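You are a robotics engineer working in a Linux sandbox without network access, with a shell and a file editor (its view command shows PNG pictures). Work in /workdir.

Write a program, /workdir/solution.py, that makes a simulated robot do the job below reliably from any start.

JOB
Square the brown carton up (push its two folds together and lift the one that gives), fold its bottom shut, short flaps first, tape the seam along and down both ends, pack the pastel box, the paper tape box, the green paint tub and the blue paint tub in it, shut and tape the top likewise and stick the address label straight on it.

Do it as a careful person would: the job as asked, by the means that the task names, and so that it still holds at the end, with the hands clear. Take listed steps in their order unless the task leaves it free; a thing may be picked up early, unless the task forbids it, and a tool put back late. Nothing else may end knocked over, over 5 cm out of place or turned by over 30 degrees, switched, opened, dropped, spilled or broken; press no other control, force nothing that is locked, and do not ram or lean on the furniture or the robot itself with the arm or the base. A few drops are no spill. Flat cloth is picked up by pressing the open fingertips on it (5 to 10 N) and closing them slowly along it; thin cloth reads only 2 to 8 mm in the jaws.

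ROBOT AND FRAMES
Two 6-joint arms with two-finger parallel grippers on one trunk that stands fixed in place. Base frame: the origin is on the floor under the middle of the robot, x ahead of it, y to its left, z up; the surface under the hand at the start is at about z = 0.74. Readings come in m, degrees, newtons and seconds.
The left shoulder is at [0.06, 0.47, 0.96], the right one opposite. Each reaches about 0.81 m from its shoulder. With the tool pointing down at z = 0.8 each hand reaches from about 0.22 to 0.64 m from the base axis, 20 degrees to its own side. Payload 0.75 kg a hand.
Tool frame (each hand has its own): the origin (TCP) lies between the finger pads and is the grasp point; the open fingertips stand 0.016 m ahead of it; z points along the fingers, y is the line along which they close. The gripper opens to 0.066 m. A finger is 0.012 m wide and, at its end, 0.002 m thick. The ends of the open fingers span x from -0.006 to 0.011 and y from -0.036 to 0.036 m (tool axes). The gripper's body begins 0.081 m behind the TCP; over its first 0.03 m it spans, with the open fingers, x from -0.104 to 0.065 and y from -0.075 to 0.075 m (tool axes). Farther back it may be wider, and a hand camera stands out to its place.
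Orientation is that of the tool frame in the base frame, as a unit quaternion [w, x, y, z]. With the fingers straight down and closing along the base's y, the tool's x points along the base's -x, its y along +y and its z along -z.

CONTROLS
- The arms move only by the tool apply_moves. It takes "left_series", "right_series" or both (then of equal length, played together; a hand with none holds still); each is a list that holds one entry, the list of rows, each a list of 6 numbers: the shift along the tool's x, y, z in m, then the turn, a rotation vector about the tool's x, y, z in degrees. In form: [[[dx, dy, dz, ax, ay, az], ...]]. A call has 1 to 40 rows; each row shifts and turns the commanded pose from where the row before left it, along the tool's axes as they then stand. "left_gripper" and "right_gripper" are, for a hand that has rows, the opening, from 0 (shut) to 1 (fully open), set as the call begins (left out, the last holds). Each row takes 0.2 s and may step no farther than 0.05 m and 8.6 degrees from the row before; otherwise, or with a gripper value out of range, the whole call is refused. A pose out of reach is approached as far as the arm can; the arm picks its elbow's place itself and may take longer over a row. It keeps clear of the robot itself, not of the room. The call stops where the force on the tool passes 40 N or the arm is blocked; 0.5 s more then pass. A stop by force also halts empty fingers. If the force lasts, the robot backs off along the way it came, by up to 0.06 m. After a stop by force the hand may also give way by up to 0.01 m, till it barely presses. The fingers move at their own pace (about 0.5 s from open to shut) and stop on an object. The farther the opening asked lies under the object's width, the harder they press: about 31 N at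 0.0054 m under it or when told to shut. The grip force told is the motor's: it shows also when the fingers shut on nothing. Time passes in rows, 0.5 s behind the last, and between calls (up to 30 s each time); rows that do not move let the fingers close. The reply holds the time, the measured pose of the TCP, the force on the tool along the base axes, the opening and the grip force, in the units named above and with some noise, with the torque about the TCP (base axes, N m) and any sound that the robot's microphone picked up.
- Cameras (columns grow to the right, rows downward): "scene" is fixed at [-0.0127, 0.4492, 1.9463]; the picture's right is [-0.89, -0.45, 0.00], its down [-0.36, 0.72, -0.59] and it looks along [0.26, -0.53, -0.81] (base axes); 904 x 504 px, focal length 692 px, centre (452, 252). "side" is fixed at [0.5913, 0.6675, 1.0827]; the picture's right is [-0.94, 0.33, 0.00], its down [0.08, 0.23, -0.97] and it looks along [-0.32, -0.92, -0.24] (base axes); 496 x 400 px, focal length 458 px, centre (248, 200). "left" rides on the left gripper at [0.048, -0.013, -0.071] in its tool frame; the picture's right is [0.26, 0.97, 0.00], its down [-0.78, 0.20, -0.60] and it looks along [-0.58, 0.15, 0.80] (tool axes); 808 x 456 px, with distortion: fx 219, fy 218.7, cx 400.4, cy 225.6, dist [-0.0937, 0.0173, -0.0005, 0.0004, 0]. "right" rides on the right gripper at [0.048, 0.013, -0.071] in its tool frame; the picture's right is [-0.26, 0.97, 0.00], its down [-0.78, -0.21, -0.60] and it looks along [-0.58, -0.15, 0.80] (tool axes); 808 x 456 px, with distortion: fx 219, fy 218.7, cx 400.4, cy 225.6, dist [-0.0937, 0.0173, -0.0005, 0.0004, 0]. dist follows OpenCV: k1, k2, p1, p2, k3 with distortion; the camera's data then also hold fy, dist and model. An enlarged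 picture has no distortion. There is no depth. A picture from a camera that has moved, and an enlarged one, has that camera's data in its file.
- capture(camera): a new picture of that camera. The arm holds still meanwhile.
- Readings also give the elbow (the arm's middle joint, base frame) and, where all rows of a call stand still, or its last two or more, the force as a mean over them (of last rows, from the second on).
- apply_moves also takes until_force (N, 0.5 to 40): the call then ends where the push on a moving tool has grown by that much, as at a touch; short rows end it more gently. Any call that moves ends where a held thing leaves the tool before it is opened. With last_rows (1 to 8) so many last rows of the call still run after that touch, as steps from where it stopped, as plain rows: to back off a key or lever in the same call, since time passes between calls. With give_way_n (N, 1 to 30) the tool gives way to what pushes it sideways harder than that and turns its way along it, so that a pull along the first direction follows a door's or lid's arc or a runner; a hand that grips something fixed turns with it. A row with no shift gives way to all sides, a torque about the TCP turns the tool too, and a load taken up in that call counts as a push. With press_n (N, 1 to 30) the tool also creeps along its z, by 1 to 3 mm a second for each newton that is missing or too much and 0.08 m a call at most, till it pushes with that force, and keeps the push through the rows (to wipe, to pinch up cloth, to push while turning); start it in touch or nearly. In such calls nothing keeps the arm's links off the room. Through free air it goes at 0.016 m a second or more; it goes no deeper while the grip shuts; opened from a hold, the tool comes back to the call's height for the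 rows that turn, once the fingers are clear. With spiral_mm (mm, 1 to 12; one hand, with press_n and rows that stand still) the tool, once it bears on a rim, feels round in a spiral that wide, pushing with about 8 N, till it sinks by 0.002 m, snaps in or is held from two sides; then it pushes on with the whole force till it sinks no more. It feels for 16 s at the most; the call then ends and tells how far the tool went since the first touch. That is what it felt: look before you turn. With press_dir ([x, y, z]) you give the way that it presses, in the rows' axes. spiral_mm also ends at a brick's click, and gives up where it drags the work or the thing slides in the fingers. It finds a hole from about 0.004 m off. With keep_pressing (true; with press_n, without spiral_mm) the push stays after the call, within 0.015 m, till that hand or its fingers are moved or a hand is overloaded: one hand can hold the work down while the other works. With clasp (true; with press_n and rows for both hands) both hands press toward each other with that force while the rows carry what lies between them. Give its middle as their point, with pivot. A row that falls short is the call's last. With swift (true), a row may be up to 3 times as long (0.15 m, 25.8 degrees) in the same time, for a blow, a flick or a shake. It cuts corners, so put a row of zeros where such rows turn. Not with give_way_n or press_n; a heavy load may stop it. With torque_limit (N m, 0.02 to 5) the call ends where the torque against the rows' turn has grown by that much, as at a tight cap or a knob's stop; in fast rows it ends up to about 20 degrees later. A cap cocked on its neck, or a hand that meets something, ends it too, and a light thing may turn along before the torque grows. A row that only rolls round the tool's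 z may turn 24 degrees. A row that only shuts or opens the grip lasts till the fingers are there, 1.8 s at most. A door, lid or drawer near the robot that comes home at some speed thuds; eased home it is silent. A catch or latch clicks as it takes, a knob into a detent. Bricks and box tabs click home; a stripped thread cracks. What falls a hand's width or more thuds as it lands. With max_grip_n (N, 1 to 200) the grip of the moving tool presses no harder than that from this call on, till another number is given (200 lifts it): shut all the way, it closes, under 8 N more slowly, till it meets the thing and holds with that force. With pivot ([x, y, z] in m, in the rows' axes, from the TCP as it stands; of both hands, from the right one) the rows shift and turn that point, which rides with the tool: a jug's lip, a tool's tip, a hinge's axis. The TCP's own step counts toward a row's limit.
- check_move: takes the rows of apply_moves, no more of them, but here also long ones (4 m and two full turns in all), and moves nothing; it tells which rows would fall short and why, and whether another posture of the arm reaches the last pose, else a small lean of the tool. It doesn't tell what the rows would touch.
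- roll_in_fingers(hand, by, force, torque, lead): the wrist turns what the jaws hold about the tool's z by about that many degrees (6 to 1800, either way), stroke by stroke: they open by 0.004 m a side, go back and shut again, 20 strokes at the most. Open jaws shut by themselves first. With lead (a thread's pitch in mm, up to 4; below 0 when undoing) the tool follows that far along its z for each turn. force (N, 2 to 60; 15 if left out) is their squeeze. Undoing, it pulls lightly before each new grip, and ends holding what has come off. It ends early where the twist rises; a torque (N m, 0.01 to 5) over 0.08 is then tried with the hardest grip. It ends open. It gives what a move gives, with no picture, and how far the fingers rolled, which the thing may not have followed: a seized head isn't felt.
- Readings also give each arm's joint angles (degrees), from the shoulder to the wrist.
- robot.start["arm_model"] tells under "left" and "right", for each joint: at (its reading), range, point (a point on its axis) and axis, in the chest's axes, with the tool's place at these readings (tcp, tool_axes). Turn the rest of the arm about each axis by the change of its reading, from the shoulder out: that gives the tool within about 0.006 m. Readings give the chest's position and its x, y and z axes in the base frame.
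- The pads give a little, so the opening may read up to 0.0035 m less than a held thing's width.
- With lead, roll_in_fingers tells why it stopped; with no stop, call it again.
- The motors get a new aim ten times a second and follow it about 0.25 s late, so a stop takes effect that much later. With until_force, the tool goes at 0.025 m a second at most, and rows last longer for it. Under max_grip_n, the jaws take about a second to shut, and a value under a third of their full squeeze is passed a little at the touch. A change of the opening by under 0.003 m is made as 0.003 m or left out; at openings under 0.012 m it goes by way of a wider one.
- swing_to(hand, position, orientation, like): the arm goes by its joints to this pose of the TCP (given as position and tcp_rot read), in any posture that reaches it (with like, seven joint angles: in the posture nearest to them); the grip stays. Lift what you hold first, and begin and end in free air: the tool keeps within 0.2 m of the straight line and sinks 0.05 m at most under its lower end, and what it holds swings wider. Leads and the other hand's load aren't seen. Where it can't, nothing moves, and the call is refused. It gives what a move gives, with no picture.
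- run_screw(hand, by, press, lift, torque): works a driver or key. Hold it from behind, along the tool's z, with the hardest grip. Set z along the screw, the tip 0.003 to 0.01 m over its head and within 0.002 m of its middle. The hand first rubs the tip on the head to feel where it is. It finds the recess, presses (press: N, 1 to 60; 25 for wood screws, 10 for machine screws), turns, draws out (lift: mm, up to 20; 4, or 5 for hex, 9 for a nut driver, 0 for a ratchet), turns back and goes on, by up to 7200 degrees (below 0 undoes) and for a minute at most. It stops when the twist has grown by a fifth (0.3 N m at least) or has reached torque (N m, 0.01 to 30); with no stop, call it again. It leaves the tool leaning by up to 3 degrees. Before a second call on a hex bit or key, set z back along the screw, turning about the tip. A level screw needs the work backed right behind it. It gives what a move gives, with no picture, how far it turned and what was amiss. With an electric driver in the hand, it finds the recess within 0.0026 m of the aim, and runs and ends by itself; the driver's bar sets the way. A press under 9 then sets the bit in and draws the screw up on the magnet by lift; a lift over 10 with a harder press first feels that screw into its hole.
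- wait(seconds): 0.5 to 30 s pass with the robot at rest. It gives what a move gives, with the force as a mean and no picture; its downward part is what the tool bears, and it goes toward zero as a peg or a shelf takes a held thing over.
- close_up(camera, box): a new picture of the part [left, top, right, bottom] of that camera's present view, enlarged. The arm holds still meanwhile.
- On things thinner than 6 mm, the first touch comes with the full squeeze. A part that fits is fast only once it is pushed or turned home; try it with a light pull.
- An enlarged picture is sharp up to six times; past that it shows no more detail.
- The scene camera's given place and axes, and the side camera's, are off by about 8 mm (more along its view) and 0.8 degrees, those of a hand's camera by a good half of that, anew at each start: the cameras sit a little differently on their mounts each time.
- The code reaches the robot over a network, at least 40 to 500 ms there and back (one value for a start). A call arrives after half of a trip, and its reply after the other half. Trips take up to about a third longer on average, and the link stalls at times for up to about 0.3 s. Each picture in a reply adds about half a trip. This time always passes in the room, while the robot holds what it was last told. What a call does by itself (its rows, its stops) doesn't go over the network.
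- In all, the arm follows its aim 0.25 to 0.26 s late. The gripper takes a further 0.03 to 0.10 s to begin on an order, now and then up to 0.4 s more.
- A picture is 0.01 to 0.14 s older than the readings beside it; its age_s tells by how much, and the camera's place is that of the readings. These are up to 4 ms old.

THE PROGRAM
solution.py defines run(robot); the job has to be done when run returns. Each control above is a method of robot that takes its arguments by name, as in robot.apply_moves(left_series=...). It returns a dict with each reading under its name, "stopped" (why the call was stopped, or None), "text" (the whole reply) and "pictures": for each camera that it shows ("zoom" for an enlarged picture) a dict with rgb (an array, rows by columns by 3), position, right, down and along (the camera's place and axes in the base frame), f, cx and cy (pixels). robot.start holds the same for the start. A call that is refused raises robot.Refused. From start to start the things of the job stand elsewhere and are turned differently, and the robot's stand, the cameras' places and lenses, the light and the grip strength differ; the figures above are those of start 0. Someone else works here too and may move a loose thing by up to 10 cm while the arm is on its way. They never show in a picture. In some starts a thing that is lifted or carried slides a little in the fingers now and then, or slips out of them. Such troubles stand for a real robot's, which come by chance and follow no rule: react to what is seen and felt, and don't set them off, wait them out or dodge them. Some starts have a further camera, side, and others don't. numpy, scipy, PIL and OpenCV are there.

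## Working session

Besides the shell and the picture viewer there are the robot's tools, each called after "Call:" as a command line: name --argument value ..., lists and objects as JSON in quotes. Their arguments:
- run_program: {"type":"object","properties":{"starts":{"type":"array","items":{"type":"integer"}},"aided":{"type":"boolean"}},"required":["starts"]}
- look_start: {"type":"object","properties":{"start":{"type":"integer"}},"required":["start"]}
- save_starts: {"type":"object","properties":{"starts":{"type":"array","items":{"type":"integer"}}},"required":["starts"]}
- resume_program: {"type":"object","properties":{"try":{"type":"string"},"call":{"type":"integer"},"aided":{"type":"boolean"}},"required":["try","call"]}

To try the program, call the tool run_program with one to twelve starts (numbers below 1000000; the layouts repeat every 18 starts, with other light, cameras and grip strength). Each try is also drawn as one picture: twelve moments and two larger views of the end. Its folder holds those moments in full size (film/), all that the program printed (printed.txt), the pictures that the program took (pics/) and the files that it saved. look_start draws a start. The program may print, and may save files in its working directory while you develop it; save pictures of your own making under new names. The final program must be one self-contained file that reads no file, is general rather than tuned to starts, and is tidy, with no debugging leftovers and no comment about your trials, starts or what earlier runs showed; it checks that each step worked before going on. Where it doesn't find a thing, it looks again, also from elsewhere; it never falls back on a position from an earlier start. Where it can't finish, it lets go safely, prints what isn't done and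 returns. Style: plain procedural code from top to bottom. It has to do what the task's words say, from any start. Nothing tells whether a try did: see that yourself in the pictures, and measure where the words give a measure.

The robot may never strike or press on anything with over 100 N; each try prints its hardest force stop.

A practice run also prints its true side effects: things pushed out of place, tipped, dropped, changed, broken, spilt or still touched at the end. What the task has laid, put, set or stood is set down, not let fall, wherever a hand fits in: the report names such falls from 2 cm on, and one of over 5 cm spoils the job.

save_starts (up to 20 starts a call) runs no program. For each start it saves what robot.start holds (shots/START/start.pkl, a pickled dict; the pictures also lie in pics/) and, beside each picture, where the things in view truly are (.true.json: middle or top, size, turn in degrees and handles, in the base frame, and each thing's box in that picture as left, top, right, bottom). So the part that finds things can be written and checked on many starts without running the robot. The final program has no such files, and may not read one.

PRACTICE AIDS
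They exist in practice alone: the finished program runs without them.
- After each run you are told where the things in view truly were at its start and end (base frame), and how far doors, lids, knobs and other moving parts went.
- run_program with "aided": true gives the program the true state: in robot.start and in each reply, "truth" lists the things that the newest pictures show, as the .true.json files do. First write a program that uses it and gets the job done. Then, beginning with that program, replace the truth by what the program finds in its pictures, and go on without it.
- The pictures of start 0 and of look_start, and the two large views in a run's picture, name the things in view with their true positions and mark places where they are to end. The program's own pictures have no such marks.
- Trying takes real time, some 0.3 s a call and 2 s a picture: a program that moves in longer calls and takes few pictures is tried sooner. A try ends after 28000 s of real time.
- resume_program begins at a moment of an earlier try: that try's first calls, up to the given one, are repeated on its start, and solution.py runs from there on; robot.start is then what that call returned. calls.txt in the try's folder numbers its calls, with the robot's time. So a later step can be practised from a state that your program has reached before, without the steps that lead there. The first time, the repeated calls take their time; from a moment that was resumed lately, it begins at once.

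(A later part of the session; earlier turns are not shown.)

Call:
run_program --starts '[185,186,187,189,190,191,192,193,194,195,196,197]'

```text
start 185: the program ran to its end; ended at 1562 s after 634 calls; force stops 0; side effects: none; picture: runs/109_start185/film.png
truly, at the start (base frame, m): brown carton middle [0.459, -0.106, 0.742], turned -103.0 degrees; pastel box middle [0.271, 0.054, 0.75], turned -2.0 degrees; brown carton inside top [0.416, -0.096, 0.813], turned -103.0 degrees; paper tape box middle [0.287, 0.154, 0.755], turned 148.0 degrees; green paint tub middle [0.391, 0.163, 0.76], turned -173.0 degrees; blue paint tub middle [0.401, 0.232, 0.76], turned -157.0 degrees; address label middle [0.564, 0.133, 0.815], turned -94.0 degrees; brown carton left bottom flap middle [0.386, -0.058, 0.748], turned to 0.0 degrees (shut 90.0, open 0.0); brown carton front bottom flap middle [0.375, -0.086, 0.742], turned to 0.0 degrees (shut 90.0, open 0.0); brown carton back bottom flap middle [0.343, -0.222, 0.751], turned to 0.0 degrees (shut 90.0, open 0.0); brown carton left wall middle [0.466, -0.077, 0.748], turned to 2.0 degrees (shut 90.0, open 0.0); brown carton back wall middle [0.427, -0.242, 0.751], turned to 178.0 degrees (shut 90.0, open 0.0); brown carton left top flap middle [0.547, -0.096, 0.748], turned to 0.0 degrees (shut 90.0, open 0.0); pillar knob middle [0.472, 0.35, 0.765], turned -90.0 degrees; brown carton front top flap middle [0.544, -0.126, 0.742], turned to 0.0 degrees (shut 90.0, open 0.0); green brush pen cap middle [0.267, 0.34, 0.768], turned -90.0 degrees
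truly, at the end (base frame, m): brown carton middle [0.31, -0.193, 0.792], turned 152.0 degrees; pastel box middle [0.401, -0.14, 0.757], turned -116.0 degrees; brown carton inside top [0.344, -0.129, 0.748], turned 152.0 degrees; paper tape box middle [0.347, -0.11, 0.759], turned 62.0 degrees; green paint tub middle [0.359, -0.09, 0.794], turned 112.0 degrees; blue paint tub middle [0.336, -0.132, 0.794], turned 120.0 degrees; address label middle [0.359, -0.099, 0.845], turned -118.0 degrees; orange brush pen cap middle [0.267, 0.38, 0.768], turned -90.0 degrees; green brush pen cap middle [0.267, 0.34, 0.768], turned -90.0 degrees; brown carton front top flap middle [0.327, -0.161, 0.843], turned to 90.4 degrees (shut 90.0, open 0.0); pink brush pen cap middle [0.267, 0.42, 0.768], turned -90.0 degrees; blue brush pen cap middle [0.267, 0.46, 0.768], turned -90.0 degrees; brown carton left top flap middle [0.399, -0.16, 0.832], turned to 101.2 degrees (shut 90.0, open 0.0); red brush pen cap middle [0.267, 0.5, 0.768], turned -90.0 degrees; pen deck middle [0.357, 0.46, 0.756], turned -90.0 degrees; cap board middle [0.267, 0.46, 0.751], turned -90.0 degrees
truly, parts that move: brown carton left bottom flap turns from 90 (shut) to 0 (open) degrees: 0 at the start, 0 to 164.9 on the way, 89.7 at the end; brown carton front bottom flap turns from 90 (shut) to 0 (open) degrees: 0 at the start, 0 to 90.5 on the way, 90 at the end; brown carton back bottom flap turns from 90 (shut) to 0 (open) degrees: 0 at the start, 0 to 90.6 on the way, 90 at the end; brown carton left wall turns from 90 (shut) to 0 (open) degrees: 2 at the start, 2 to 132.3 on the way, 87.2 at the end; brown carton back wall turns from 90 (shut) to 0 (open) degrees: 178 at the start, 47.7 to 178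 on the way, 92.8 at the end; brown carton left top flap turns from 90 (shut) to 0 (open) degrees: 0 at the start, 0 to 166.8 on the way, 101.2 at the end; brown carton front top flap turns from 90 (shut) to 0 (open) degrees: 0 at the start, -81.6 to 90.6 on the way, 90.4 at the end; brown carton back top flap turns from 90 (shut) to 0 (open) degrees: 0 at the start, -80.8 to 90.6 on the way, 90.6 at the end

start 186: the program ran to its end; ended at 1754 s after 641 calls; force stops 0; side effects: none; picture: runs/109_start186/film.png
truly, at the start (base frame, m): brown carton middle [0.427, -0.101, 0.742], turned -69.0 degrees; pastel box middle [0.306, 0.134, 0.75], turned -95.0 degrees; brown carton inside top [0.385, -0.117, 0.813], turned -69.0 degrees; paper tape box middle [0.416, 0.078, 0.755], turned -100.0 degrees; green paint tub middle [0.282, 0.004, 0.76], turned 41.0 degrees; blue paint tub middle [0.391, 0.195, 0.76], turned -31.0 degrees; address label middle [0.555, 0.085, 0.815], turned -92.0 degrees; brown carton left bottom flap middle [0.339, -0.102, 0.748], turned to 0.0 degrees (shut 90.0, open 0.0); brown carton front bottom flap middle [0.346, -0.131, 0.742], turned to 0.0 degrees (shut 90.0, open 0.0); brown carton left wall middle [0.417, -0.073, 0.748], turned to 2.0 degrees (shut 90.0, open 0.0); brown carton back bottom flap middle [0.395, -0.262, 0.751], turned to 0.0 degrees (shut 90.0, open 0.0); brown carton back wall middle [0.476, -0.232, 0.751], turned to 178.0 degrees (shut 90.0, open 0.0); green brush pen cap middle [0.267, 0.29, 0.768], turned -90.0 degrees; brown carton left top flap middle [0.494, -0.044, 0.748], turned to 0.0 degrees (shut 90.0, open 0.0); brown carton front top flap middle [0.508, -0.07, 0.742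], turned to 0.0 degrees (shut 90.0, open 0.0); orange brush pen cap middle [0.267, 0.33, 0.768], turned -90.0 degrees
truly, at the end (base frame, m): brown carton middle [0.305, -0.189, 0.792], turned 152.0 degrees; pastel box middle [0.397, -0.14, 0.757], turned -119.0 degrees; brown carton inside top [0.339, -0.126, 0.748], turned 152.0 degrees; paper tape box middle [0.341, -0.109, 0.759], turned -118.0 degrees; green paint tub middle [0.352, -0.086, 0.794], turned -16.0 degrees; blue paint tub middle [0.331, -0.13, 0.794], turned -110.0 degrees; address label middle [0.353, -0.097, 0.845], turned -118.0 degrees; orange brush pen cap middle [0.267, 0.33, 0.768], turned -90.0 degrees; green brush pen cap middle [0.267, 0.29, 0.768], turned -90.0 degrees; brown carton front top flap middle [0.322, -0.158, 0.843], turned to 90.3 degrees (shut 90.0, open 0.0); pen deck middle [0.357, 0.41, 0.756], turned -90.0 degrees; cap board middle [0.267, 0.41, 0.751], turned -90.0 degrees; brown carton left top flap middle [0.394, -0.157, 0.835], turned to 96.1 degrees (shut 90.0, open 0.0); deck rest middle [0.357, 0.41, 0.746], turned -90.0 degrees; brown carton left wall middle [0.426, -0.173, 0.792], turned to 87.3 degrees (shut 90.0, open 0.0); brown carton back top flap middle [0.351, -0.091, 0.843], turned to 90.5 degrees (shut 90.0, open 0.0)
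truly, parts that move: brown carton left bottom flap turns from 90 (shut) to 0 (open) degrees: 0 at the start, 0 to 160.9 on the way, 89.7 at the end; brown carton front bottom flap turns from 90 (shut) to 0 (open) degrees: 0 at the start, -0.3 to 90.5 on the way, 90 at the end; brown carton left wall turns from 90 (shut) to 0 (open) degrees: 2 at the start, 2 to 132.6 on the way, 87.3 at the end; brown carton back bottom flap turns from 90 (shut) to 0 (open) degrees: 0 at the start, 0 to 90.6 on the way, 90 at the end; brown carton back wall turns from 90 (shut) to 0 (open) degrees: 178 at the start, 47.4 to 178 on the way, 92.7 at the end; brown carton left top flap turns from 90 (shut) to 0 (open) degrees: 0 at the start, 0 to 164.8 on the way, 96.1 at the end; brown carton front top flap turns from 90 (shut) to 0 (open) degrees: 0 at the start, -80.8 to 90.5 on the way, 90.3 at the end; brown carton back top flap turns from 90 (shut) to 0 (open) degrees: 0 at the start, -79.9 to 90.5 on the way, 90.5 at the end

start 187: the program ran to its end; ended at 1907 s after 767 calls; force stops 0; side effects: none; picture: runs/109_start187/film.png
truly, at the start (base frame, m): brown carton middle [0.351, -0.136, 0.742], turned -67.0 degrees; pastel box middle [0.305, 0.077, 0.75], turned -4.0 degrees; brown carton inside top [0.311, -0.154, 0.813], turned -67.0 degrees; paper tape box middle [0.4, 0.196, 0.755], turned -26.0 degrees; green paint tub middle [0.51, -0.047, 0.76], turned -75.0 degrees; blue paint tub middle [0.429, 0.042, 0.76], turned 22.0 degrees; address label middle [0.535, 0.093, 0.815], turned -66.0 degrees; brown carton back wall middle [0.407, -0.264, 0.751], turned to 178.0 degrees (shut 90.0, open 0.0); brown carton back top flap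 middle [0.486, -0.23, 0.751], turned to 0.0 degrees (shut 90.0, open 0.0); brown carton right top flap middle [0.495, -0.259, 0.744], turned to -0.0 degrees (shut 90.0, open 0.0); brown carton back bottom flap middle [0.328, -0.299, 0.751], turned to 0.0 degrees (shut 90.0, open 0.0); green brush pen cap middle [0.267, 0.29, 0.768], turned -90.0 degrees; blue tape gun middle [0.437, -0.494, 0.769], turned 4.0 degrees; leaflet middle [0.722, -0.336, 0.873], turned -92.0 degrees; brown carton front top flap middle [0.431, -0.102, 0.742], turned to 0.0 degrees (shut 90.0, open 0.0); orange brush pen cap middle [0.267, 0.33, 0.768], turned -90.0 degrees
truly, at the end (base frame, m): brown carton middle [0.308, -0.199, 0.792], turned 151.0 degrees; pastel box middle [0.397, -0.146, 0.757], turned -119.0 degrees; brown carton inside top [0.343, -0.137, 0.748], turned 151.0 degrees; paper tape box middle [0.346, -0.118, 0.759], turned -119.0 degrees; green paint tub middle [0.356, -0.098, 0.794], turned -57.0 degrees; blue paint tub middle [0.334, -0.138, 0.794], turned -33.0 degrees; address label middle [0.354, -0.105, 0.845], turned -119.0 degrees; pink brush pen cap middle [0.267, 0.37, 0.768], turned -90.0 degrees; orange brush pen cap middle [0.267, 0.33, 0.768], turned -90.0 degrees; blue brush pen cap middle [0.267, 0.41, 0.768], turned -90.0 degrees; brown carton front top flap middle [0.325, -0.168, 0.843], turned to 90.3 degrees (shut 90.0, open 0.0); green brush pen cap middle [0.267, 0.29, 0.768], turned -90.0 degrees; red brush pen cap middle [0.267, 0.45, 0.768], turned -90.0 degrees; pen deck middle [0.357, 0.41, 0.756], turned -90.0 degrees; brown carton left top flap middle [0.397, -0.168, 0.837], turned to 93.7 degrees (shut 90.0, open 0.0); cap board middle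 [0.267, 0.41, 0.751], turned -90.0 degrees
truly, parts that move: brown carton back wall turns from 90 (shut) to 0 (open) degrees: 178 at the start, 45 to 178 on the way, 92.8 at the end; brown carton back top flap turns from 90 (shut) to 0 (open) degrees: 0 at the start, -80.9 to 90.5 on the way, 90.5 at the end; brown carton right top flap turns from 90 (shut) to 0 (open) degrees: -0 at the start, -0 to 163.6 on the way, 96.4 at the end; brown carton back bottom flap turns from 90 (shut) to 0 (open) degrees: 0 at the start, 0 to 90.7 on the way, 90 at the end; brown carton front top flap turns from 90 (shut) to 0 (open) degrees: 0 at the start, -80.8 to 90.4 on the way, 90.3 at the end; brown carton left wall turns from 90 (shut) to 0 (open) degrees: 2 at the start, 2 to 135 on the way, 87.2 at the end; brown carton left top flap turns from 90 (shut) to 0 (open) degrees: 0 at the start, 0 to 164.7 on the way, 93.7 at the end; brown carton front bottom flap turns from 90 (shut) to 0 (open) degrees: 0 at the start, -0.4 to 90.6 on the way, 90 at the end

start 189: the program ran to its end; ended at 1828 s after 669 calls; force stops 0; side effects: none; picture: runs/109_start189/film.png
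truly, at the start (base frame, m): brown carton middle [0.429, -0.145, 0.742], turned -95.0 degrees; pastel box middle [0.439, 0.044, 0.75], turned 179.0 degrees; brown carton inside top [0.384, -0.141, 0.813], turned -95.0 degrees; paper tape box middle [0.482, 0.16, 0.755], turned 15.0 degrees; green paint tub middle [0.605, -0.06, 0.76], turned -156.0 degrees; blue paint tub middle [0.359, 0.128, 0.76], turned -107.0 degrees; address label middle [0.592, 0.11, 0.815], turned -91.0 degrees; green brush pen cap middle [0.317, 0.34, 0.768], turned -90.0 degrees; orange brush pen cap middle [0.317, 0.38, 0.768], turned -90.0 degrees; pillar knob middle [0.522, 0.35, 0.765], turned -90.0 degrees; brown carton back bottom flap middle [0.33, -0.276, 0.751], turned to 0.0 degrees (shut 90.0, open 0.0); brown carton back wall middle [0.416, -0.284, 0.751], turned to 178.0 degrees (shut 90.0, open 0.0); label feeder middle [0.63, 0.109, 0.777], turned -91.0 degrees; pink brush pen cap middle [0.317, 0.42, 0.768], turned -90.0 degrees; brown carton front bottom flap middle [0.343, -0.137, 0.742], turned to 0.0 degrees (shut 90.0, open 0.0); brown carton left bottom flap middle [0.35, -0.107, 0.748], turned to 0.0 degrees (shut 90.0, open 0.0)
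truly, at the end (base frame, m): brown carton middle [0.308, -0.192, 0.792], turned 150.0 degrees; pastel box middle [0.399, -0.144, 0.757], turned 59.0 degrees; brown carton inside top [0.344, -0.13, 0.748], turned 150.0 degrees; paper tape box middle [0.347, -0.113, 0.759], turned -121.0 degrees; green paint tub middle [0.36, -0.091, 0.794], turned -135.0 degrees; blue paint tub middle [0.336, -0.134, 0.794], turned -179.0 degrees; address label middle [0.36, -0.104, 0.845], turned -120.0 degrees; green brush pen cap middle [0.317, 0.34, 0.768], turned -90.0 degrees; orange brush pen cap middle [0.317, 0.38, 0.768], turned -90.0 degrees; brown carton front top flap middle [0.326, -0.161, 0.843], turned to 90.5 degrees (shut 90.0, open 0.0); pink brush pen cap middle [0.317, 0.42, 0.768], turned -90.0 degrees; blue brush pen cap middle [0.317, 0.46, 0.768], turned -90.0 degrees; brown carton left top flap middle [0.398, -0.163, 0.832], turned to 102.0 degrees (shut 90.0, open 0.0); cap board middle [0.317, 0.46, 0.751], turned -90.0 degrees; pen deck middle [0.407, 0.46, 0.756], turned -90.0 degrees; brown carton left wall middle [0.429, -0.18, 0.792], turned to 87.3 degrees (shut 90.0, open 0.0)
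truly, parts that move: brown carton back bottom flap turns from 90 (shut) to 0 (open) degrees: 0 at the start, 0 to 90.5 on the way, 90 at the end; brown carton back wall turns from 90 (shut) to 0 (open) degrees: 178 at the start, 45.5 to 178 on the way, 92.7 at the end; brown carton front bottom flap turns from 90 (shut) to 0 (open) degrees: 0 at the start, -0.2 to 90.5 on the way, 90 at the end; brown carton left bottom flap turns from 90 (shut) to 0 (open) degrees: 0 at the start, 0 to 161.8 on the way, 89.7 at the end; brown carton right bottom flap turns from 90 (shut) to 0 (open) degrees: -0 at the start, -0 to 161 on the way, 92.8 at the end; brown carton left wall turns from 90 (shut) to 0 (open) degrees: 2 at the start, 2 to 134.5 on the way, 87.3 at the end; brown carton back top flap turns from 90 (shut) to 0 (open) degrees: 0 at the start, -80.8 to 90.6 on the way, 90.6 at the end; brown carton front top flap turns from 90 (shut) to 0 (open) degrees: 0 at the start, -80.7 to 90.7 on the way, 90.5 at the end

start 190: the program ran to its end; ended at 1602 s after 651 calls; force stops 0; side effects: none; picture: runs/109_start190/film.png
truly, at the start (base frame, m): brown carton middle [0.438, -0.145, 0.742], turned -101.0 degrees; pastel box middle [0.456, 0.055, 0.75], turned 62.0 degrees; brown carton inside top [0.394, -0.136, 0.813], turned -101.0 degrees; paper tape box middle [0.381, 0.2, 0.755], turned -26.0 degrees; green paint tub middle [0.259, 0.043, 0.76], turned 146.0 degrees; blue paint tub middle [0.269, 0.198, 0.76], turned -92.0 degrees; address label middle [0.574, 0.093, 0.815], turned -66.0 degrees; brown carton left bottom flap middle [0.363, -0.1, 0.748], turned to 0.0 degrees (shut 90.0, open 0.0); brown carton front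 bottom flap middle [0.353, -0.128, 0.742], turned to 0.0 degrees (shut 90.0, open 0.0); brown carton left wall middle [0.444, -0.115, 0.748], turned to 2.0 degrees (shut 90.0, open 0.0); brown carton back bottom flap middle [0.326, -0.266, 0.751], turned to 0.0 degrees (shut 90.0, open 0.0); brown carton back wall middle [0.411, -0.282, 0.751], turned to 178.0 degrees (shut 90.0, open 0.0); brown carton left top flap middle [0.525, -0.131, 0.748], turned to 0.0 degrees (shut 90.0, open 0.0); brown carton front top flap middle [0.523, -0.162, 0.742], turned to 0.0 degrees (shut 90.0, open 0.0); brown carton back top flap middle [0.496, -0.299, 0.751], turned to 0.0 degrees (shut 90.0, open 0.0); green brush pen cap middle [0.267, 0.29, 0.768], turned -90.0 degrees
truly, at the end (base frame, m): brown carton middle [0.312, -0.189, 0.792], turned 152.0 degrees; pastel box middle [0.406, -0.139, 0.757], turned 62.0 degrees; brown carton inside top [0.346, -0.126, 0.748], turned 152.0 degrees; paper tape box middle [0.352, -0.108, 0.759], turned -118.0 degrees; green paint tub middle [0.363, -0.087, 0.794], turned 92.0 degrees; blue paint tub middle [0.341, -0.129, 0.794], turned -145.0 degrees; address label middle [0.359, -0.094, 0.845], turned -119.0 degrees; pink brush pen cap middle [0.267, 0.37, 0.768], turned -90.0 degrees; orange brush pen cap middle [0.267, 0.33, 0.768], turned -90.0 degrees; blue brush pen cap middle [0.267, 0.41, 0.768], turned -90.0 degrees; green brush pen cap middle [0.267, 0.29, 0.768], turned -90.0 degrees; brown carton front top flap middle [0.329, -0.158, 0.843], turned to 90.4 degrees (shut 90.0, open 0.0); red brush pen cap middle [0.267, 0.45, 0.768], turned -90.0 degrees; pen deck middle [0.357, 0.41, 0.756], turned -90.0 degrees; purple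 brush pen cap middle [0.267, 0.49, 0.768], turned -90.0 degrees; cap board middle [0.267, 0.41, 0.751], turned -90.0 degrees
truly, parts that move: brown carton left bottom flap turns from 90 (shut) to 0 (open) degrees: 0 at the start, 0 to 166.2 on the way, 89.7 at the end; brown carton front bottom flap turns from 90 (shut) to 0 (open) degrees: 0 at the start, 0 to 90.6 on the way, 90 at the end; brown carton left wall turns from 90 (shut) to 0 (open) degrees: 2 at the start, 2 to 134 on the way, 87.2 at the end; brown carton back bottom flap turns from 90 (shut) to 0 (open) degrees: 0 at the start, 0 to 90.6 on the way, 90 at the end; brown carton back wall turns from 90 (shut) to 0 (open) degrees: 178 at the start, 46 to 178 on the way, 92.8 at the end; brown carton left top flap turns from 90 (shut) to 0 (open) degrees: 0 at the start, -0.1 to 162.2 on the way, 98 at the end; brown carton front top flap turns from 90 (shut) to 0 (open) degrees: 0 at the start, -80.8 to 90.5 on the way, 90.4 at the end; brown carton back top flap turns from 90 (shut) to 0 (open) degrees: 0 at the start, -80.9 to 90.7 on the way, 90.6 at the end

start 191: the program ran to its end; ended at 1895 s after 790 calls; force stops 0; side effects: none; picture: runs/109_start191/film.png
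truly, at the start (base frame, m): brown carton middle [0.453, -0.225, 0.742], turned -94.0 degrees; pastel box middle [0.289, -0.065, 0.75], turned 9.0 degrees; brown carton inside top [0.409, -0.222, 0.813], turned -94.0 degrees; paper tape box middle [0.395, 0.02, 0.755], turned 105.0 degrees; green paint tub middle [0.228, -0.177, 0.76], turned 74.0 degrees; blue paint tub middle [0.276, 0.027, 0.76], turned -175.0 degrees; address label middle [0.473, 0.043, 0.815], turned -87.0 degrees; label feeder middle [0.511, 0.045, 0.777], turned -87.0 degrees; pillar knob middle [0.422, 0.2, 0.765], turned -90.0 degrees; green brush pen cap middle [0.217, 0.19, 0.768], turned -90.0 degrees; pillar middle [0.482, 0.2, 0.78], turned -90.0 degrees; orange brush pen cap middle [0.217, 0.23, 0.768], turned -90.0 degrees; pillar knob middle [0.422, 0.26, 0.765], turned -90.0 degrees; pillar board middle [0.452, 0.23, 0.751], turned -90.0 degrees; pillar middle [0.482, 0.26, 0.78], turned -90.0 degrees; pink brush pen cap middle [0.217, 0.27, 0.768], turned -90.0 degrees
truly, at the end (base frame, m): brown carton middle [0.308, -0.194, 0.793], turned 153.0 degrees; pastel box middle [0.398, -0.145, 0.757], turned 63.0 degrees; brown carton inside top [0.341, -0.131, 0.748], turned 153.0 degrees; paper tape box middle [0.343, -0.114, 0.759], turned 63.0 degrees; blue paint tub middle [0.334, -0.132, 0.794], turned 130.0 degrees; address label middle [0.353, -0.103, 0.845], turned -118.0 degrees; brown carton front top flap middle [0.325, -0.163, 0.843], turned to 90.4 degrees (shut 90.0, open 0.0); blue brush pen cap middle [0.217, 0.31, 0.768], turned -90.0 degrees; pen deck middle [0.307, 0.31, 0.756], turned -90.0 degrees; pink brush pen cap middle [0.217, 0.27, 0.768], turned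 -90.0 degrees; brown carton left top flap middle [0.397, -0.161, 0.833], turned to 100.7 degrees (shut 90.0, open 0.0); deck rest middle [0.307, 0.31, 0.746], turned -90.0 degrees; orange brush pen cap middle [0.217, 0.23, 0.768], turned -90.0 degrees; cap board middle [0.217, 0.31, 0.751], turned -90.0 degrees; pillar knob middle [0.422, 0.26, 0.765], turned -90.0 degrees; green brush pen cap middle [0.217, 0.19, 0.768], turned -90.0 degrees
truly, parts that move: brown carton back bottom flap turns from 90 (shut) to 0 (open) degrees: 0 at the start, 0 to 90.6 on the way, 90 at the end; brown carton right bottom flap turns from 90 (shut) to 0 (open) degrees: -0 at the start, -0 to 164.4 on the way, 96.7 at the end; brown carton left wall turns from 90 (shut) to 0 (open) degrees: 2 at the start, 2 to 133.2 on the way, 87.2 at the end; brown carton left bottom flap turns from 90 (shut) to 0 (open) degrees: 0 at the start, 0 to 163.2 on the way, 89.7 at the end; brown carton front bottom flap turns from 90 (shut) to 0 (open) degrees: 0 at the start, -0.2 to 90.5 on the way, 90 at the end; brown carton back wall turns from 90 (shut) to 0 (open) degrees: 178 at the start, 46.8 to 178 on the way, 92.8 at the end; brown carton left top flap turns from 90 (shut) to 0 (open) degrees: 0 at the start, 0 to 165.8 on the way, 100.7 at the end; brown carton front top flap turns from 90 (shut) to 0 (open) degrees: 0 at the start, -80.3 to 90.6 on the way, 90.4 at the end

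start 192: the program ran to its end; ended at 1748 s after 696 calls; force stops 0; side effects: none; picture: runs/109_start192/film.png
truly, at the start (base frame, m): brown carton middle [0.365, -0.162, 0.742], turned -110.0 degrees; pastel box middle [0.366, 0.089, 0.75], turned -71.0 degrees; brown carton inside top [0.323, -0.146, 0.813], turned -110.0 degrees; paper tape box middle [0.226, 0.086, 0.755], turned 70.0 degrees; green paint tub middle [0.321, 0.185, 0.76], turned 151.0 degrees; blue paint tub middle [0.215, -0.038, 0.76], turned 165.0 degrees; address label middle [0.525, 0.083, 0.815], turned -97.0 degrees; green brush pen cap middle [0.217, 0.29, 0.768], turned -90.0 degrees; pillar knob middle [0.422, 0.3, 0.765], turned -90.0 degrees; pillar middle [0.482, 0.3, 0.78], turned -90.0 degrees; orange brush pen cap middle [0.217, 0.33, 0.768], turned -90.0 degrees; brown carton left bottom flap middle [0.298, -0.105, 0.748], turned to 0.0 degrees (shut 90.0, open 0.0); brown carton left wall middle [0.376, -0.134, 0.748], turned to 2.0 degrees (shut 90.0, open 0.0); label feeder middle [0.562, 0.079, 0.777], turned -97.0 degrees; brown carton front bottom flap middle [0.284, -0.132, 0.742], turned to 0.0 degrees (shut 90.0, open 0.0); pillar knob middle [0.422, 0.36, 0.765], turned -90.0 degrees
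truly, at the end (base frame, m): brown carton middle [0.305, -0.191, 0.792], turned 151.0 degrees; pastel box middle [0.403, -0.138, 0.757], turned -117.0 degrees; brown carton inside top [0.34, -0.128, 0.748], turned 151.0 degrees; paper tape box middle [0.346, -0.107, 0.759], turned 61.0 degrees; green paint tub middle [0.356, -0.088, 0.794], turned 79.0 degrees; blue paint tub middle [0.333, -0.131, 0.794], turned -144.0 degrees; address label middle [0.351, -0.099, 0.845], turned -120.0 degrees; pink brush pen cap middle [0.217, 0.37, 0.768], turned -90.0 degrees; brown carton front top flap middle [0.323, -0.16, 0.843], turned to 90.3 degrees (shut 90.0, open 0.0); orange brush pen cap middle [0.217, 0.33, 0.768], turned -90.0 degrees; pen deck middle [0.307, 0.41, 0.756], turned -90.0 degrees; green brush pen cap middle [0.217, 0.29, 0.768], turned -90.0 degrees; deck rest middle [0.307, 0.41, 0.746], turned -90.0 degrees; brown carton left top flap middle [0.394, -0.16, 0.836], turned to 94.9 degrees (shut 90.0, open 0.0); pillar knob middle [0.422, 0.36, 0.765], turned -90.0 degrees; cap board middle [0.217, 0.41, 0.751], turned -90.0 degrees
truly, parts that move: brown carton left bottom flap turns from 90 (shut) to 0 (open) degrees: 0 at the start, 0 to 161.3 on the way, 89.7 at the end; brown carton left wall turns from 90 (shut) to 0 (open) degrees: 2 at the start, 2 to 133.8 on the way, 87.2 at the end; brown carton front bottom flap turns from 90 (shut) to 0 (open) degrees: 0 at the start, 0 to 90.6 on the way, 90 at the end; brown carton back wall turns from 90 (shut) to 0 (open) degrees: 178 at the start, 46.2 to 178 on the way, 92.8 at the end; brown carton back top flap turns from 90 (shut) to 0 (open) degrees: 0 at the start, -80.9 to 90.6 on the way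, 90.6 at the end; brown carton front top flap turns from 90 (shut) to 0 (open) degrees: 0 at the start, -81.2 to 90.5 on the way, 90.3 at the end; brown carton left top flap turns from 90 (shut) to 0 (open) degrees: 0 at the start, 0 to 161.5 on the way, 94.9 at the end; brown carton back bottom flap turns from 90 (shut) to 0 (open) degrees: 0 at the start, 0 to 90.6 on the way, 90 at the end

start 193: the program ran to its end; ended at 1594 s after 657 calls; force stops 0; side effects: none; picture: runs/109_start193/film.png
truly, at the start (base frame, m): brown carton middle [0.323, -0.182, 0.742], turned -77.0 degrees; pastel box middle [0.363, 0.009, 0.75], turned 17.0 degrees; brown carton inside top [0.28, -0.192, 0.813], turned -77.0 degrees; paper tape box middle [0.458, 0.198, 0.755], turned 148.0 degrees; green paint tub middle [0.315, 0.113, 0.76], turned 87.0 degrees; blue paint tub middle [0.24, 0.151, 0.76], turned 20.0 degrees; address label middle [0.488, 0.072, 0.815], turned -109.0 degrees; brown carton left bottom flap middle [0.236, -0.172, 0.748], turned to 0.0 degrees (shut 90.0, open 0.0); brown carton left wall middle [0.316, -0.153, 0.748], turned to 2.0 degrees (shut 90.0, open 0.0); brown carton front bottom flap middle [0.239, -0.202, 0.742], turned to 0.0 degrees (shut 90.0, open 0.0); brown carton left top flap middle [0.396, -0.134, 0.748], turned to 0.0 degrees (shut 90.0, open 0.0); label feeder middle [0.524, 0.06, 0.777], turned -109.0 degrees; green brush pen cap middle [0.217, 0.29, 0.768], turned -90.0 degrees; brown carton front top flap middle [0.407, -0.162, 0.742], turned to 0.0 degrees (shut 90.0, open 0.0); brown carton back bottom flap middle [0.271, -0.338, 0.751], turned to 0.0 degrees (shut 90.0, open 0.0); brown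 carton back wall middle [0.355, -0.318, 0.751], turned to 178.0 degrees (shut 90.0, open 0.0)
truly, at the end (base frame, m): brown carton middle [0.308, -0.196, 0.793], turned 152.0 degrees; pastel box middle [0.398, -0.143, 0.757], turned 65.0 degrees; brown carton inside top [0.342, -0.133, 0.748], turned 152.0 degrees; paper tape box middle [0.343, -0.116, 0.759], turned 61.0 degrees; green paint tub middle [0.357, -0.094, 0.794], turned 18.0 degrees; blue paint tub middle [0.334, -0.135, 0.794], turned -53.0 degrees; address label middle [0.358, -0.104, 0.845], turned -118.0 degrees; brown carton front top flap middle [0.325, -0.164, 0.843], turned to 90.3 degrees (shut 90.0, open 0.0); pen deck middle [0.307, 0.41, 0.756], turned -90.0 degrees; green brush pen cap middle [0.217, 0.29, 0.768], turned -90.0 degrees; deck rest middle [0.307, 0.41, 0.746], turned -90.0 degrees; brown carton left top flap middle [0.397, -0.163, 0.835], turned to 96.2 degrees (shut 90.0, open 0.0); pillar knob middle [0.422, 0.36, 0.765], turned -90.0 degrees; pillar knob middle [0.422, 0.3, 0.765], turned -90.0 degrees; cap board middle [0.217, 0.41, 0.751], turned -90.0 degrees; pillar middle [0.482, 0.36, 0.78], turned -90.0 degrees
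truly, parts that move: brown carton left bottom flap turns from 90 (shut) to 0 (open) degrees: 0 at the start, 0 to 164 on the way, 89.7 at the end; brown carton left wall turns from 90 (shut) to 0 (open) degrees: 2 at the start, 2 to 133.2 on the way, 87.2 at the end; brown carton front bottom flap turns from 90 (shut) to 0 (open) degrees: 0 at the start, -0.5 to 90.6 on the way, 89.9 at the end; brown carton left top flap turns from 90 (shut) to 0 (open) degrees: 0 at the start, 0 to 162.2 on the way, 96.2 at the end; brown carton front top flap turns from 90 (shut) to 0 (open) degrees: 0 at the start, -80 to 90.5 on the way, 90.3 at the end; brown carton back bottom flap turns from 90 (shut) to 0 (open) degrees: 0 at the start, 0 to 90.6 on the way, 90 at the end; brown carton back wall turns from 90 (shut) to 0 (open) degrees: 178 at the start, 46.8 to 178 on the way, 92.8 at the end; brown carton back top flap turns from 90 (shut) to 0 (open) degrees: 0 at the start, -81 to 90.6 on the way, 90.5 at the end

start 194: the program ran to its end; ended at 1624 s after 660 calls; force stops 0; side effects: none; picture: runs/109_start194/film.png
truly, at the start (base frame, m): brown carton middle [0.399, -0.245, 0.742], turned -69.0 degrees; pastel box middle [0.447, -0.04, 0.75], turned -4.0 degrees; brown carton inside top [0.358, -0.262, 0.813], turned -69.0 degrees; paper tape box middle [0.452, 0.068, 0.755], turned 23.0 degrees; green paint tub middle [0.359, 0.058, 0.76], turned 4.0 degrees; blue paint tub middle [0.311, 0.165, 0.76], turned 135.0 degrees; address label middle [0.563, 0.05, 0.815], turned -96.0 degrees; brown carton back wall middle [0.45, -0.376, 0.751], turned to 178.0 degrees (shut 90.0, open 0.0); green brush pen cap middle [0.317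, 0.24, 0.768], turned -90.0 degrees; brown carton back top flap middle [0.53, -0.344, 0.751], turned to 0.0 degrees (shut 90.0, open 0.0); brown carton back bottom flap middle [0.37, -0.407, 0.751], turned to 0.0 degrees (shut 90.0, open 0.0); brown carton right top flap middle [0.538, -0.374, 0.744], turned to -0.0 degrees (shut 90.0, open 0.0); orange brush pen cap middle [0.317, 0.28, 0.768], turned -90.0 degrees; brown carton left wall middle [0.388, -0.217, 0.748], turned to 2.0 degrees (shut 90.0, open 0.0); brown carton front top flap middle [0.479, -0.214, 0.742], turned to 0.0 degrees (shut 90.0, open 0.0); brown carton left top flap middle [0.465, -0.187, 0.748], turned to 0.0 degrees (shut 90.0, open 0.0)
truly, at the end (base frame, m): brown carton middle [0.309, -0.192, 0.792], turned 150.0 degrees; pastel box middle [0.405, -0.145, 0.757], turned 60.0 degrees; brown carton inside top [0.345, -0.13, 0.748], turned 150.0 degrees; paper tape box middle [0.351, -0.111, 0.759], turned 59.0 degrees; green paint tub middle [0.363, -0.088, 0.794], turned -77.0 degrees; blue paint tub middle [0.334, -0.134, 0.794], turned 67.0 degrees; address label middle [0.361, -0.1, 0.845], turned -120.0 degrees; blue brush pen cap middle [0.317, 0.36, 0.768], turned -90.0 degrees; pink brush pen cap middle [0.317, 0.32, 0.768], turned -90.0 degrees; red brush pen cap middle [0.317, 0.4, 0.768], turned -90.0 degrees; brown carton front top flap middle [0.327, -0.161, 0.843], turned to 90.2 degrees (shut 90.0, open 0.0); orange brush pen cap middle [0.317, 0.28, 0.768], turned -90.0 degrees; purple brush pen cap middle [0.317, 0.44, 0.768], turned -90.0 degrees; green brush pen cap middle [0.317, 0.24, 0.768], turned -90.0 degrees; cap board middle [0.317, 0.36, 0.751], turned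 -90.0 degrees; brown carton left top flap middle [0.399, -0.163, 0.837], turned to 93.3 degrees (shut 90.0, open 0.0)
truly, parts that move: brown carton back wall turns from 90 (shut) to 0 (open) degrees: 178 at the start, 46.9 to 178 on the way, 92.8 at the end; brown carton back top flap turns from 90 (shut) to 0 (open) degrees: 0 at the start, -80 to 90.5 on the way, 90.5 at the end; brown carton back bottom flap turns from 90 (shut) to 0 (open) degrees: 0 at the start, 0 to 90.5 on the way, 90 at the end; brown carton right top flap turns from 90 (shut) to 0 (open) degrees: -0 at the start, -0 to 164.2 on the way, 97.5 at the end; brown carton left wall turns from 90 (shut) to 0 (open) degrees: 2 at the start, 2 to 133.1 on the way, 87.2 at the end; brown carton front top flap turns from 90 (shut) to 0 (open) degrees: 0 at the start, -81.3 to 90.4 on the way, 90.2 at the end; brown carton left top flap turns from 90 (shut) to 0 (open) degrees: 0 at the start, 0 to 160.5 on the way, 93.3 at the end; brown carton left bottom flap turns from 90 (shut) to 0 (open) degrees: 0 at the start, 0 to 164.6 on the way, 89.7 at the end

start 195: the program ran to its end; ended at 1963 s after 735 calls; force stops 0; side effects: none; picture: runs/109_start195/film.png
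truly, at the start (base frame, m): pastel box middle [0.342, -0.015, 0.75], turned -4.0 degrees; brown carton inside top [0.319, -0.269, 0.813], turned 25.0 degrees; paper tape box middle [0.394, 0.083, 0.755], turned -39.0 degrees; green paint tub middle [0.248, 0.018, 0.76], turned -20.0 degrees; blue paint tub middle [0.279, 0.141, 0.76], turned 94.0 degrees; address label middle [0.536, -0.004, 0.815], turned -87.0 degrees; brown carton front bottom flap middle [0.336, -0.306, 0.742], turned to 0.0 degrees (shut 90.0, open 0.0); brown carton left bottom flap middle [0.307, -0.316, 0.748], turned to 0.0 degrees (shut 90.0, open 0.0); brown carton back bottom flap middle [0.463, -0.247, 0.751], turned to 0.0 degrees (shut 90.0, open 0.0); brown carton right bottom flap middle [0.489, -0.231, 0.744], turned to -0.0 degrees (shut 90.0, open 0.0); blue tape gun middle [0.402, -0.521, 0.769], turned 15.0 degrees; brown carton left wall middle [0.272, -0.241, 0.748], turned to 2.0 degrees (shut 90.0, open 0.0); brown carton back wall middle [0.426, -0.169, 0.751], turned to 178.0 degrees (shut 90.0, open 0.0); brown carton right wall middle [0.454, -0.156, 0.744], turned to 2.0 degrees (shut 90.0, open 0.0); brown carton back top flap middle [0.39, -0.091, 0.751], turned to 0.0 degrees (shut 90.0, open 0.0); brown carton left top flap middle [0.237, -0.166, 0.748], turned to 0.0 degrees (shut 90.0, open 0.0)
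truly, at the end (base frame, m): brown carton middle [0.299, -0.192, 0.793], turned 150.0 degrees; pastel box middle [0.395, -0.143, 0.757], turned -119.0 degrees; brown carton inside top [0.334, -0.13, 0.748], turned 150.0 degrees; paper tape box middle [0.34, -0.109, 0.759], turned -120.0 degrees; green paint tub middle [0.351, -0.09, 0.794], turned -73.0 degrees; blue paint tub middle [0.328, -0.131, 0.794], turned 31.0 degrees; address label middle [0.344, -0.103, 0.845], turned -118.0 degrees; brown carton front top flap middle [0.316, -0.161, 0.843], turned to 90.3 degrees (shut 90.0, open 0.0); blue brush pen cap middle [0.217, 0.36, 0.768], turned -90.0 degrees; pink brush pen cap middle [0.217, 0.32, 0.768], turned -90.0 degrees; red brush pen cap middle [0.217, 0.4, 0.768], turned -90.0 degrees; pen deck middle [0.307, 0.36, 0.756], turned -90.0 degrees; orange brush pen cap middle [0.217, 0.28, 0.768], turned -90.0 degrees; purple brush pen cap middle [0.217, 0.44, 0.768], turned -90.0 degrees; deck rest middle [0.307, 0.36, 0.746], turned -90.0 degrees; brown carton left top flap middle [0.388, -0.162, 0.834], turned to 97.8 degrees (shut 90.0, open 0.0)
truly, parts that move: brown carton front bottom flap turns from 90 (shut) to 0 (open) degrees: 0 at the start, 0 to 90.6 on the way, 90 at the end; brown carton left bottom flap turns from 90 (shut) to 0 (open) degrees: 0 at the start, 0 to 166.4 on the way, 89.7 at the end; brown carton back bottom flap turns from 90 (shut) to 0 (open) degrees: 0 at the start, 0 to 90.7 on the way, 90 at the end; brown carton right bottom flap turns from 90 (shut) to 0 (open) degrees: -0 at the start, -0.1 to 170.1 on the way, 98.2 at the end; brown carton left wall turns from 90 (shut) to 0 (open) degrees: 2 at the start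, 2 to 135 on the way, 87.2 at the end; brown carton back wall turns from 90 (shut) to 0 (open) degrees: 178 at the start, 45 to 178 on the way, 92.8 at the end; brown carton right wall turns from 90 (shut) to 0 (open) degrees: 2 at the start, 2 to 135 on the way, 87.2 at the end; brown carton back top flap turns from 90 (shut) to 0 (open) degrees: 0 at the start, -80.8 to 90.6 on the way, 90.6 at the end

start 196: the program ran to its end; ended at 1773 s after 685 calls; force stops 0; side effects: none; picture: runs/109_start196/film.png
truly, at the start (base frame, m): brown carton middle [0.381, -0.217, 0.742], turned -75.0 degrees; pastel box middle [0.415, 0.026, 0.75], turned 39.0 degrees; brown carton inside top [0.338, -0.229, 0.813], turned -75.0 degrees; paper tape box middle [0.288, 0.038, 0.755], turned 42.0 degrees; green paint tub middle [0.214, -0.095, 0.76], turned 97.0 degrees; blue paint tub middle [0.41, 0.217, 0.76], turned 170.0 degrees; address label middle [0.515, 0.079, 0.815], turned -84.0 degrees; brown carton left wall middle [0.373, -0.188, 0.748], turned to 2.0 degrees (shut 90.0, open 0.0); brown carton left bottom flap middle [0.293, -0.21, 0.748], turned to 0.0 degrees (shut 90.0, open 0.0); brown carton front bottom flap middle [0.298, -0.24, 0.742], turned to 0.0 degrees (shut 90.0, open 0.0); brown carton left top flap middle [0.452, -0.167, 0.748], turned to 0.0 degrees (shut 90.0, open 0.0); brown carton front top flap middle [0.464, -0.195, 0.742], turned to 0.0 degrees (shut 90.0, open 0.0); brown carton back wall middle [0.418, -0.352, 0.751], turned to 178.0 degrees (shut 90.0, open 0.0); brown carton back bottom flap middle [0.334, -0.375, 0.751], turned to 0.0 degrees (shut 90.0, open 0.0); brown carton back top flap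 middle [0.501, -0.33, 0.751], turned to 0.0 degrees (shut 90.0, open 0.0); green brush pen cap middle [0.217, 0.29, 0.768], turned -90.0 degrees
truly, at the end (base frame, m): brown carton middle [0.315, -0.19, 0.792], turned 151.0 degrees; pastel box middle [0.406, -0.142, 0.757], turned 61.0 degrees; brown carton inside top [0.35, -0.128, 0.748], turned 151.0 degrees; paper tape box middle [0.351, -0.112, 0.759], turned 60.0 degrees; green paint tub middle [0.364, -0.091, 0.794], turned 164.0 degrees; blue paint tub middle [0.339, -0.132, 0.794], turned 86.0 degrees; address label middle [0.365, -0.099, 0.845], turned -119.0 degrees; brown carton front top flap middle [0.332, -0.159, 0.843], turned to 90.4 degrees (shut 90.0, open 0.0); pink brush pen cap middle [0.217, 0.37, 0.768], turned -90.0 degrees; orange brush pen cap middle [0.217, 0.33, 0.768], turned -90.0 degrees; pen deck middle [0.307, 0.41, 0.756], turned -90.0 degrees; green brush pen cap middle [0.217, 0.29, 0.768], turned -90.0 degrees; deck rest middle [0.307, 0.41, 0.746], turned -90.0 degrees; brown carton left top flap middle [0.405, -0.16, 0.833], turned to 99.7 degrees (shut 90.0, open 0.0); pillar knob middle [0.422, 0.3, 0.765], turned -90.0 degrees; cap board middle [0.217, 0.41, 0.751], turned -90.0 degrees
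truly, parts that move: brown carton left wall turns from 90 (shut) to 0 (open) degrees: 2 at the start, 2 to 135 on the way, 87.2 at the end; brown carton left bottom flap turns from 90 (shut) to 0 (open) degrees: 0 at the start, 0 to 168.6 on the way, 89.7 at the end; brown carton front bottom flap turns from 90 (shut) to 0 (open) degrees: 0 at the start, -0.2 to 90.6 on the way, 90 at the end; brown carton left top flap turns from 90 (shut) to 0 (open) degrees: 0 at the start, 0 to 163.9 on the way, 99.7 at the end; brown carton front top flap turns from 90 (shut) to 0 (open) degrees: 0 at the start, -80.4 to 90.6 on the way, 90.4 at the end; brown carton back wall turns from 90 (shut) to 0 (open) degrees: 178 at the start, 45 to 178 on the way, 92.8 at the end; brown carton back bottom flap turns from 90 (shut) to 0 (open) degrees: 0 at the start, 0 to 90.6 on the way, 90 at the end; brown carton back top flap turns from 90 (shut) to 0 (open) degrees: 0 at the start, -80.4 to 90.7 on the way, 90.6 at the end

start 197: the program ran to its end; ended at 1747 s after 689 calls; force stops 1, the hardest at 40 N; side effects: none; picture: runs/109_start197/film.png
truly, at the start (base frame, m): brown carton middle [0.389, -0.182, 0.742], turned -88.0 degrees; pastel box middle [0.479, 0.019, 0.75], turned 54.0 degrees; brown carton inside top [0.345, -0.184, 0.813], turned -88.0 degrees; paper tape box middle [0.544, 0.143, 0.755], turned -137.0 degrees; green paint tub middle [0.301, 0.079, 0.76], turned 51.0 degrees; blue paint tub middle [0.328, -0.009, 0.76], turned -12.0 degrees; address label middle [0.572, 0.009, 0.815], turned -84.0 degrees; green brush pen cap middle [0.267, 0.24, 0.768], turned -90.0 degrees; orange brush pen cap middle [0.267,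 0.28, 0.768], turned -90.0 degrees; brown carton left wall middle [0.388, -0.152, 0.748], turned to 2.0 degrees (shut 90.0, open 0.0); brown carton left bottom flap middle [0.306, -0.155, 0.748], turned to 0.0 degrees (shut 90.0, open 0.0); brown carton front bottom flap middle [0.303, -0.185, 0.742], turned to 0.0 degrees (shut 90.0, open 0.0); pillar knob middle [0.472, 0.25, 0.765], turned -90.0 degrees; brown carton back wall middle [0.395, -0.322, 0.751], turned to 178.0 degrees (shut 90.0, open 0.0); brown carton back bottom flap middle [0.309, -0.325, 0.751], turned to 0.0 degrees (shut 90.0, open 0.0); brown carton left top flap middle [0.47, -0.148, 0.748], turned to 0.0 degrees (shut 90.0, open 0.0)
truly, at the end (base frame, m): brown carton middle [0.308, -0.19, 0.792], turned 152.0 degrees; pastel box middle [0.403, -0.14, 0.757], turned 64.0 degrees; brown carton inside top [0.342, -0.127, 0.748], turned 152.0 degrees; paper tape box middle [0.347, -0.108, 0.759], turned 61.0 degrees; green paint tub middle [0.359, -0.085, 0.794], turned -10.0 degrees; blue paint tub middle [0.337, -0.129, 0.794], turned -70.0 degrees; address label middle [0.356, -0.096, 0.845], turned -118.0 degrees; blue brush pen cap middle [0.267, 0.36, 0.768], turned -90.0 degrees; pink brush pen cap middle [0.267, 0.32, 0.768], turned -90.0 degrees; brown carton front top flap middle [0.325, -0.159, 0.843], turned to 90.4 degrees (shut 90.0, open 0.0); orange brush pen cap middle [0.267, 0.28, 0.768], turned -90.0 degrees; pen deck middle [0.357, 0.36, 0.756], turned -90.0 degrees; cap board middle [0.267, 0.36, 0.751], turned -90.0 degrees; green brush pen cap middle [0.267, 0.24, 0.768], turned -90.0 degrees; deck rest middle [0.357, 0.36, 0.746], turned -90.0 degrees; brown carton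 left top flap middle [0.397, -0.159, 0.835], turned to 97.0 degrees (shut 90.0, open 0.0)
truly, parts that move: brown carton left wall turns from 90 (shut) to 0 (open) degrees: 2 at the start, 2 to 132.1 on the way, 87.2 at the end; brown carton left bottom flap turns from 90 (shut) to 0 (open) degrees: 0 at the start, -0.1 to 167.5 on the way, 89.7 at the end; brown carton front bottom flap turns from 90 (shut) to 0 (open) degrees: 0 at the start, -0.1 to 90.6 on the way, 90 at the end; brown carton back wall turns from 90 (shut) to 0 (open) degrees: 178 at the start, 47.9 to 178 on the way, 92.8 at the end; brown carton back bottom flap turns from 90 (shut) to 0 (open) degrees: 0 at the start, 0 to 90.5 on the way, 90 at the end; brown carton left top flap turns from 90 (shut) to 0 (open) degrees: 0 at the start, -0.9 to 162.6 on the way, 97 at the end; brown carton back top flap turns from 90 (shut) to 0 (open) degrees: 0 at the start, -80.9 to 90.3 on the way, 90.3 at the end; brown carton front top flap turns from 90 (shut) to 0 (open) degrees: 0 at the start, -81.5 to 90.5 on the way, 90.4 at the end
```

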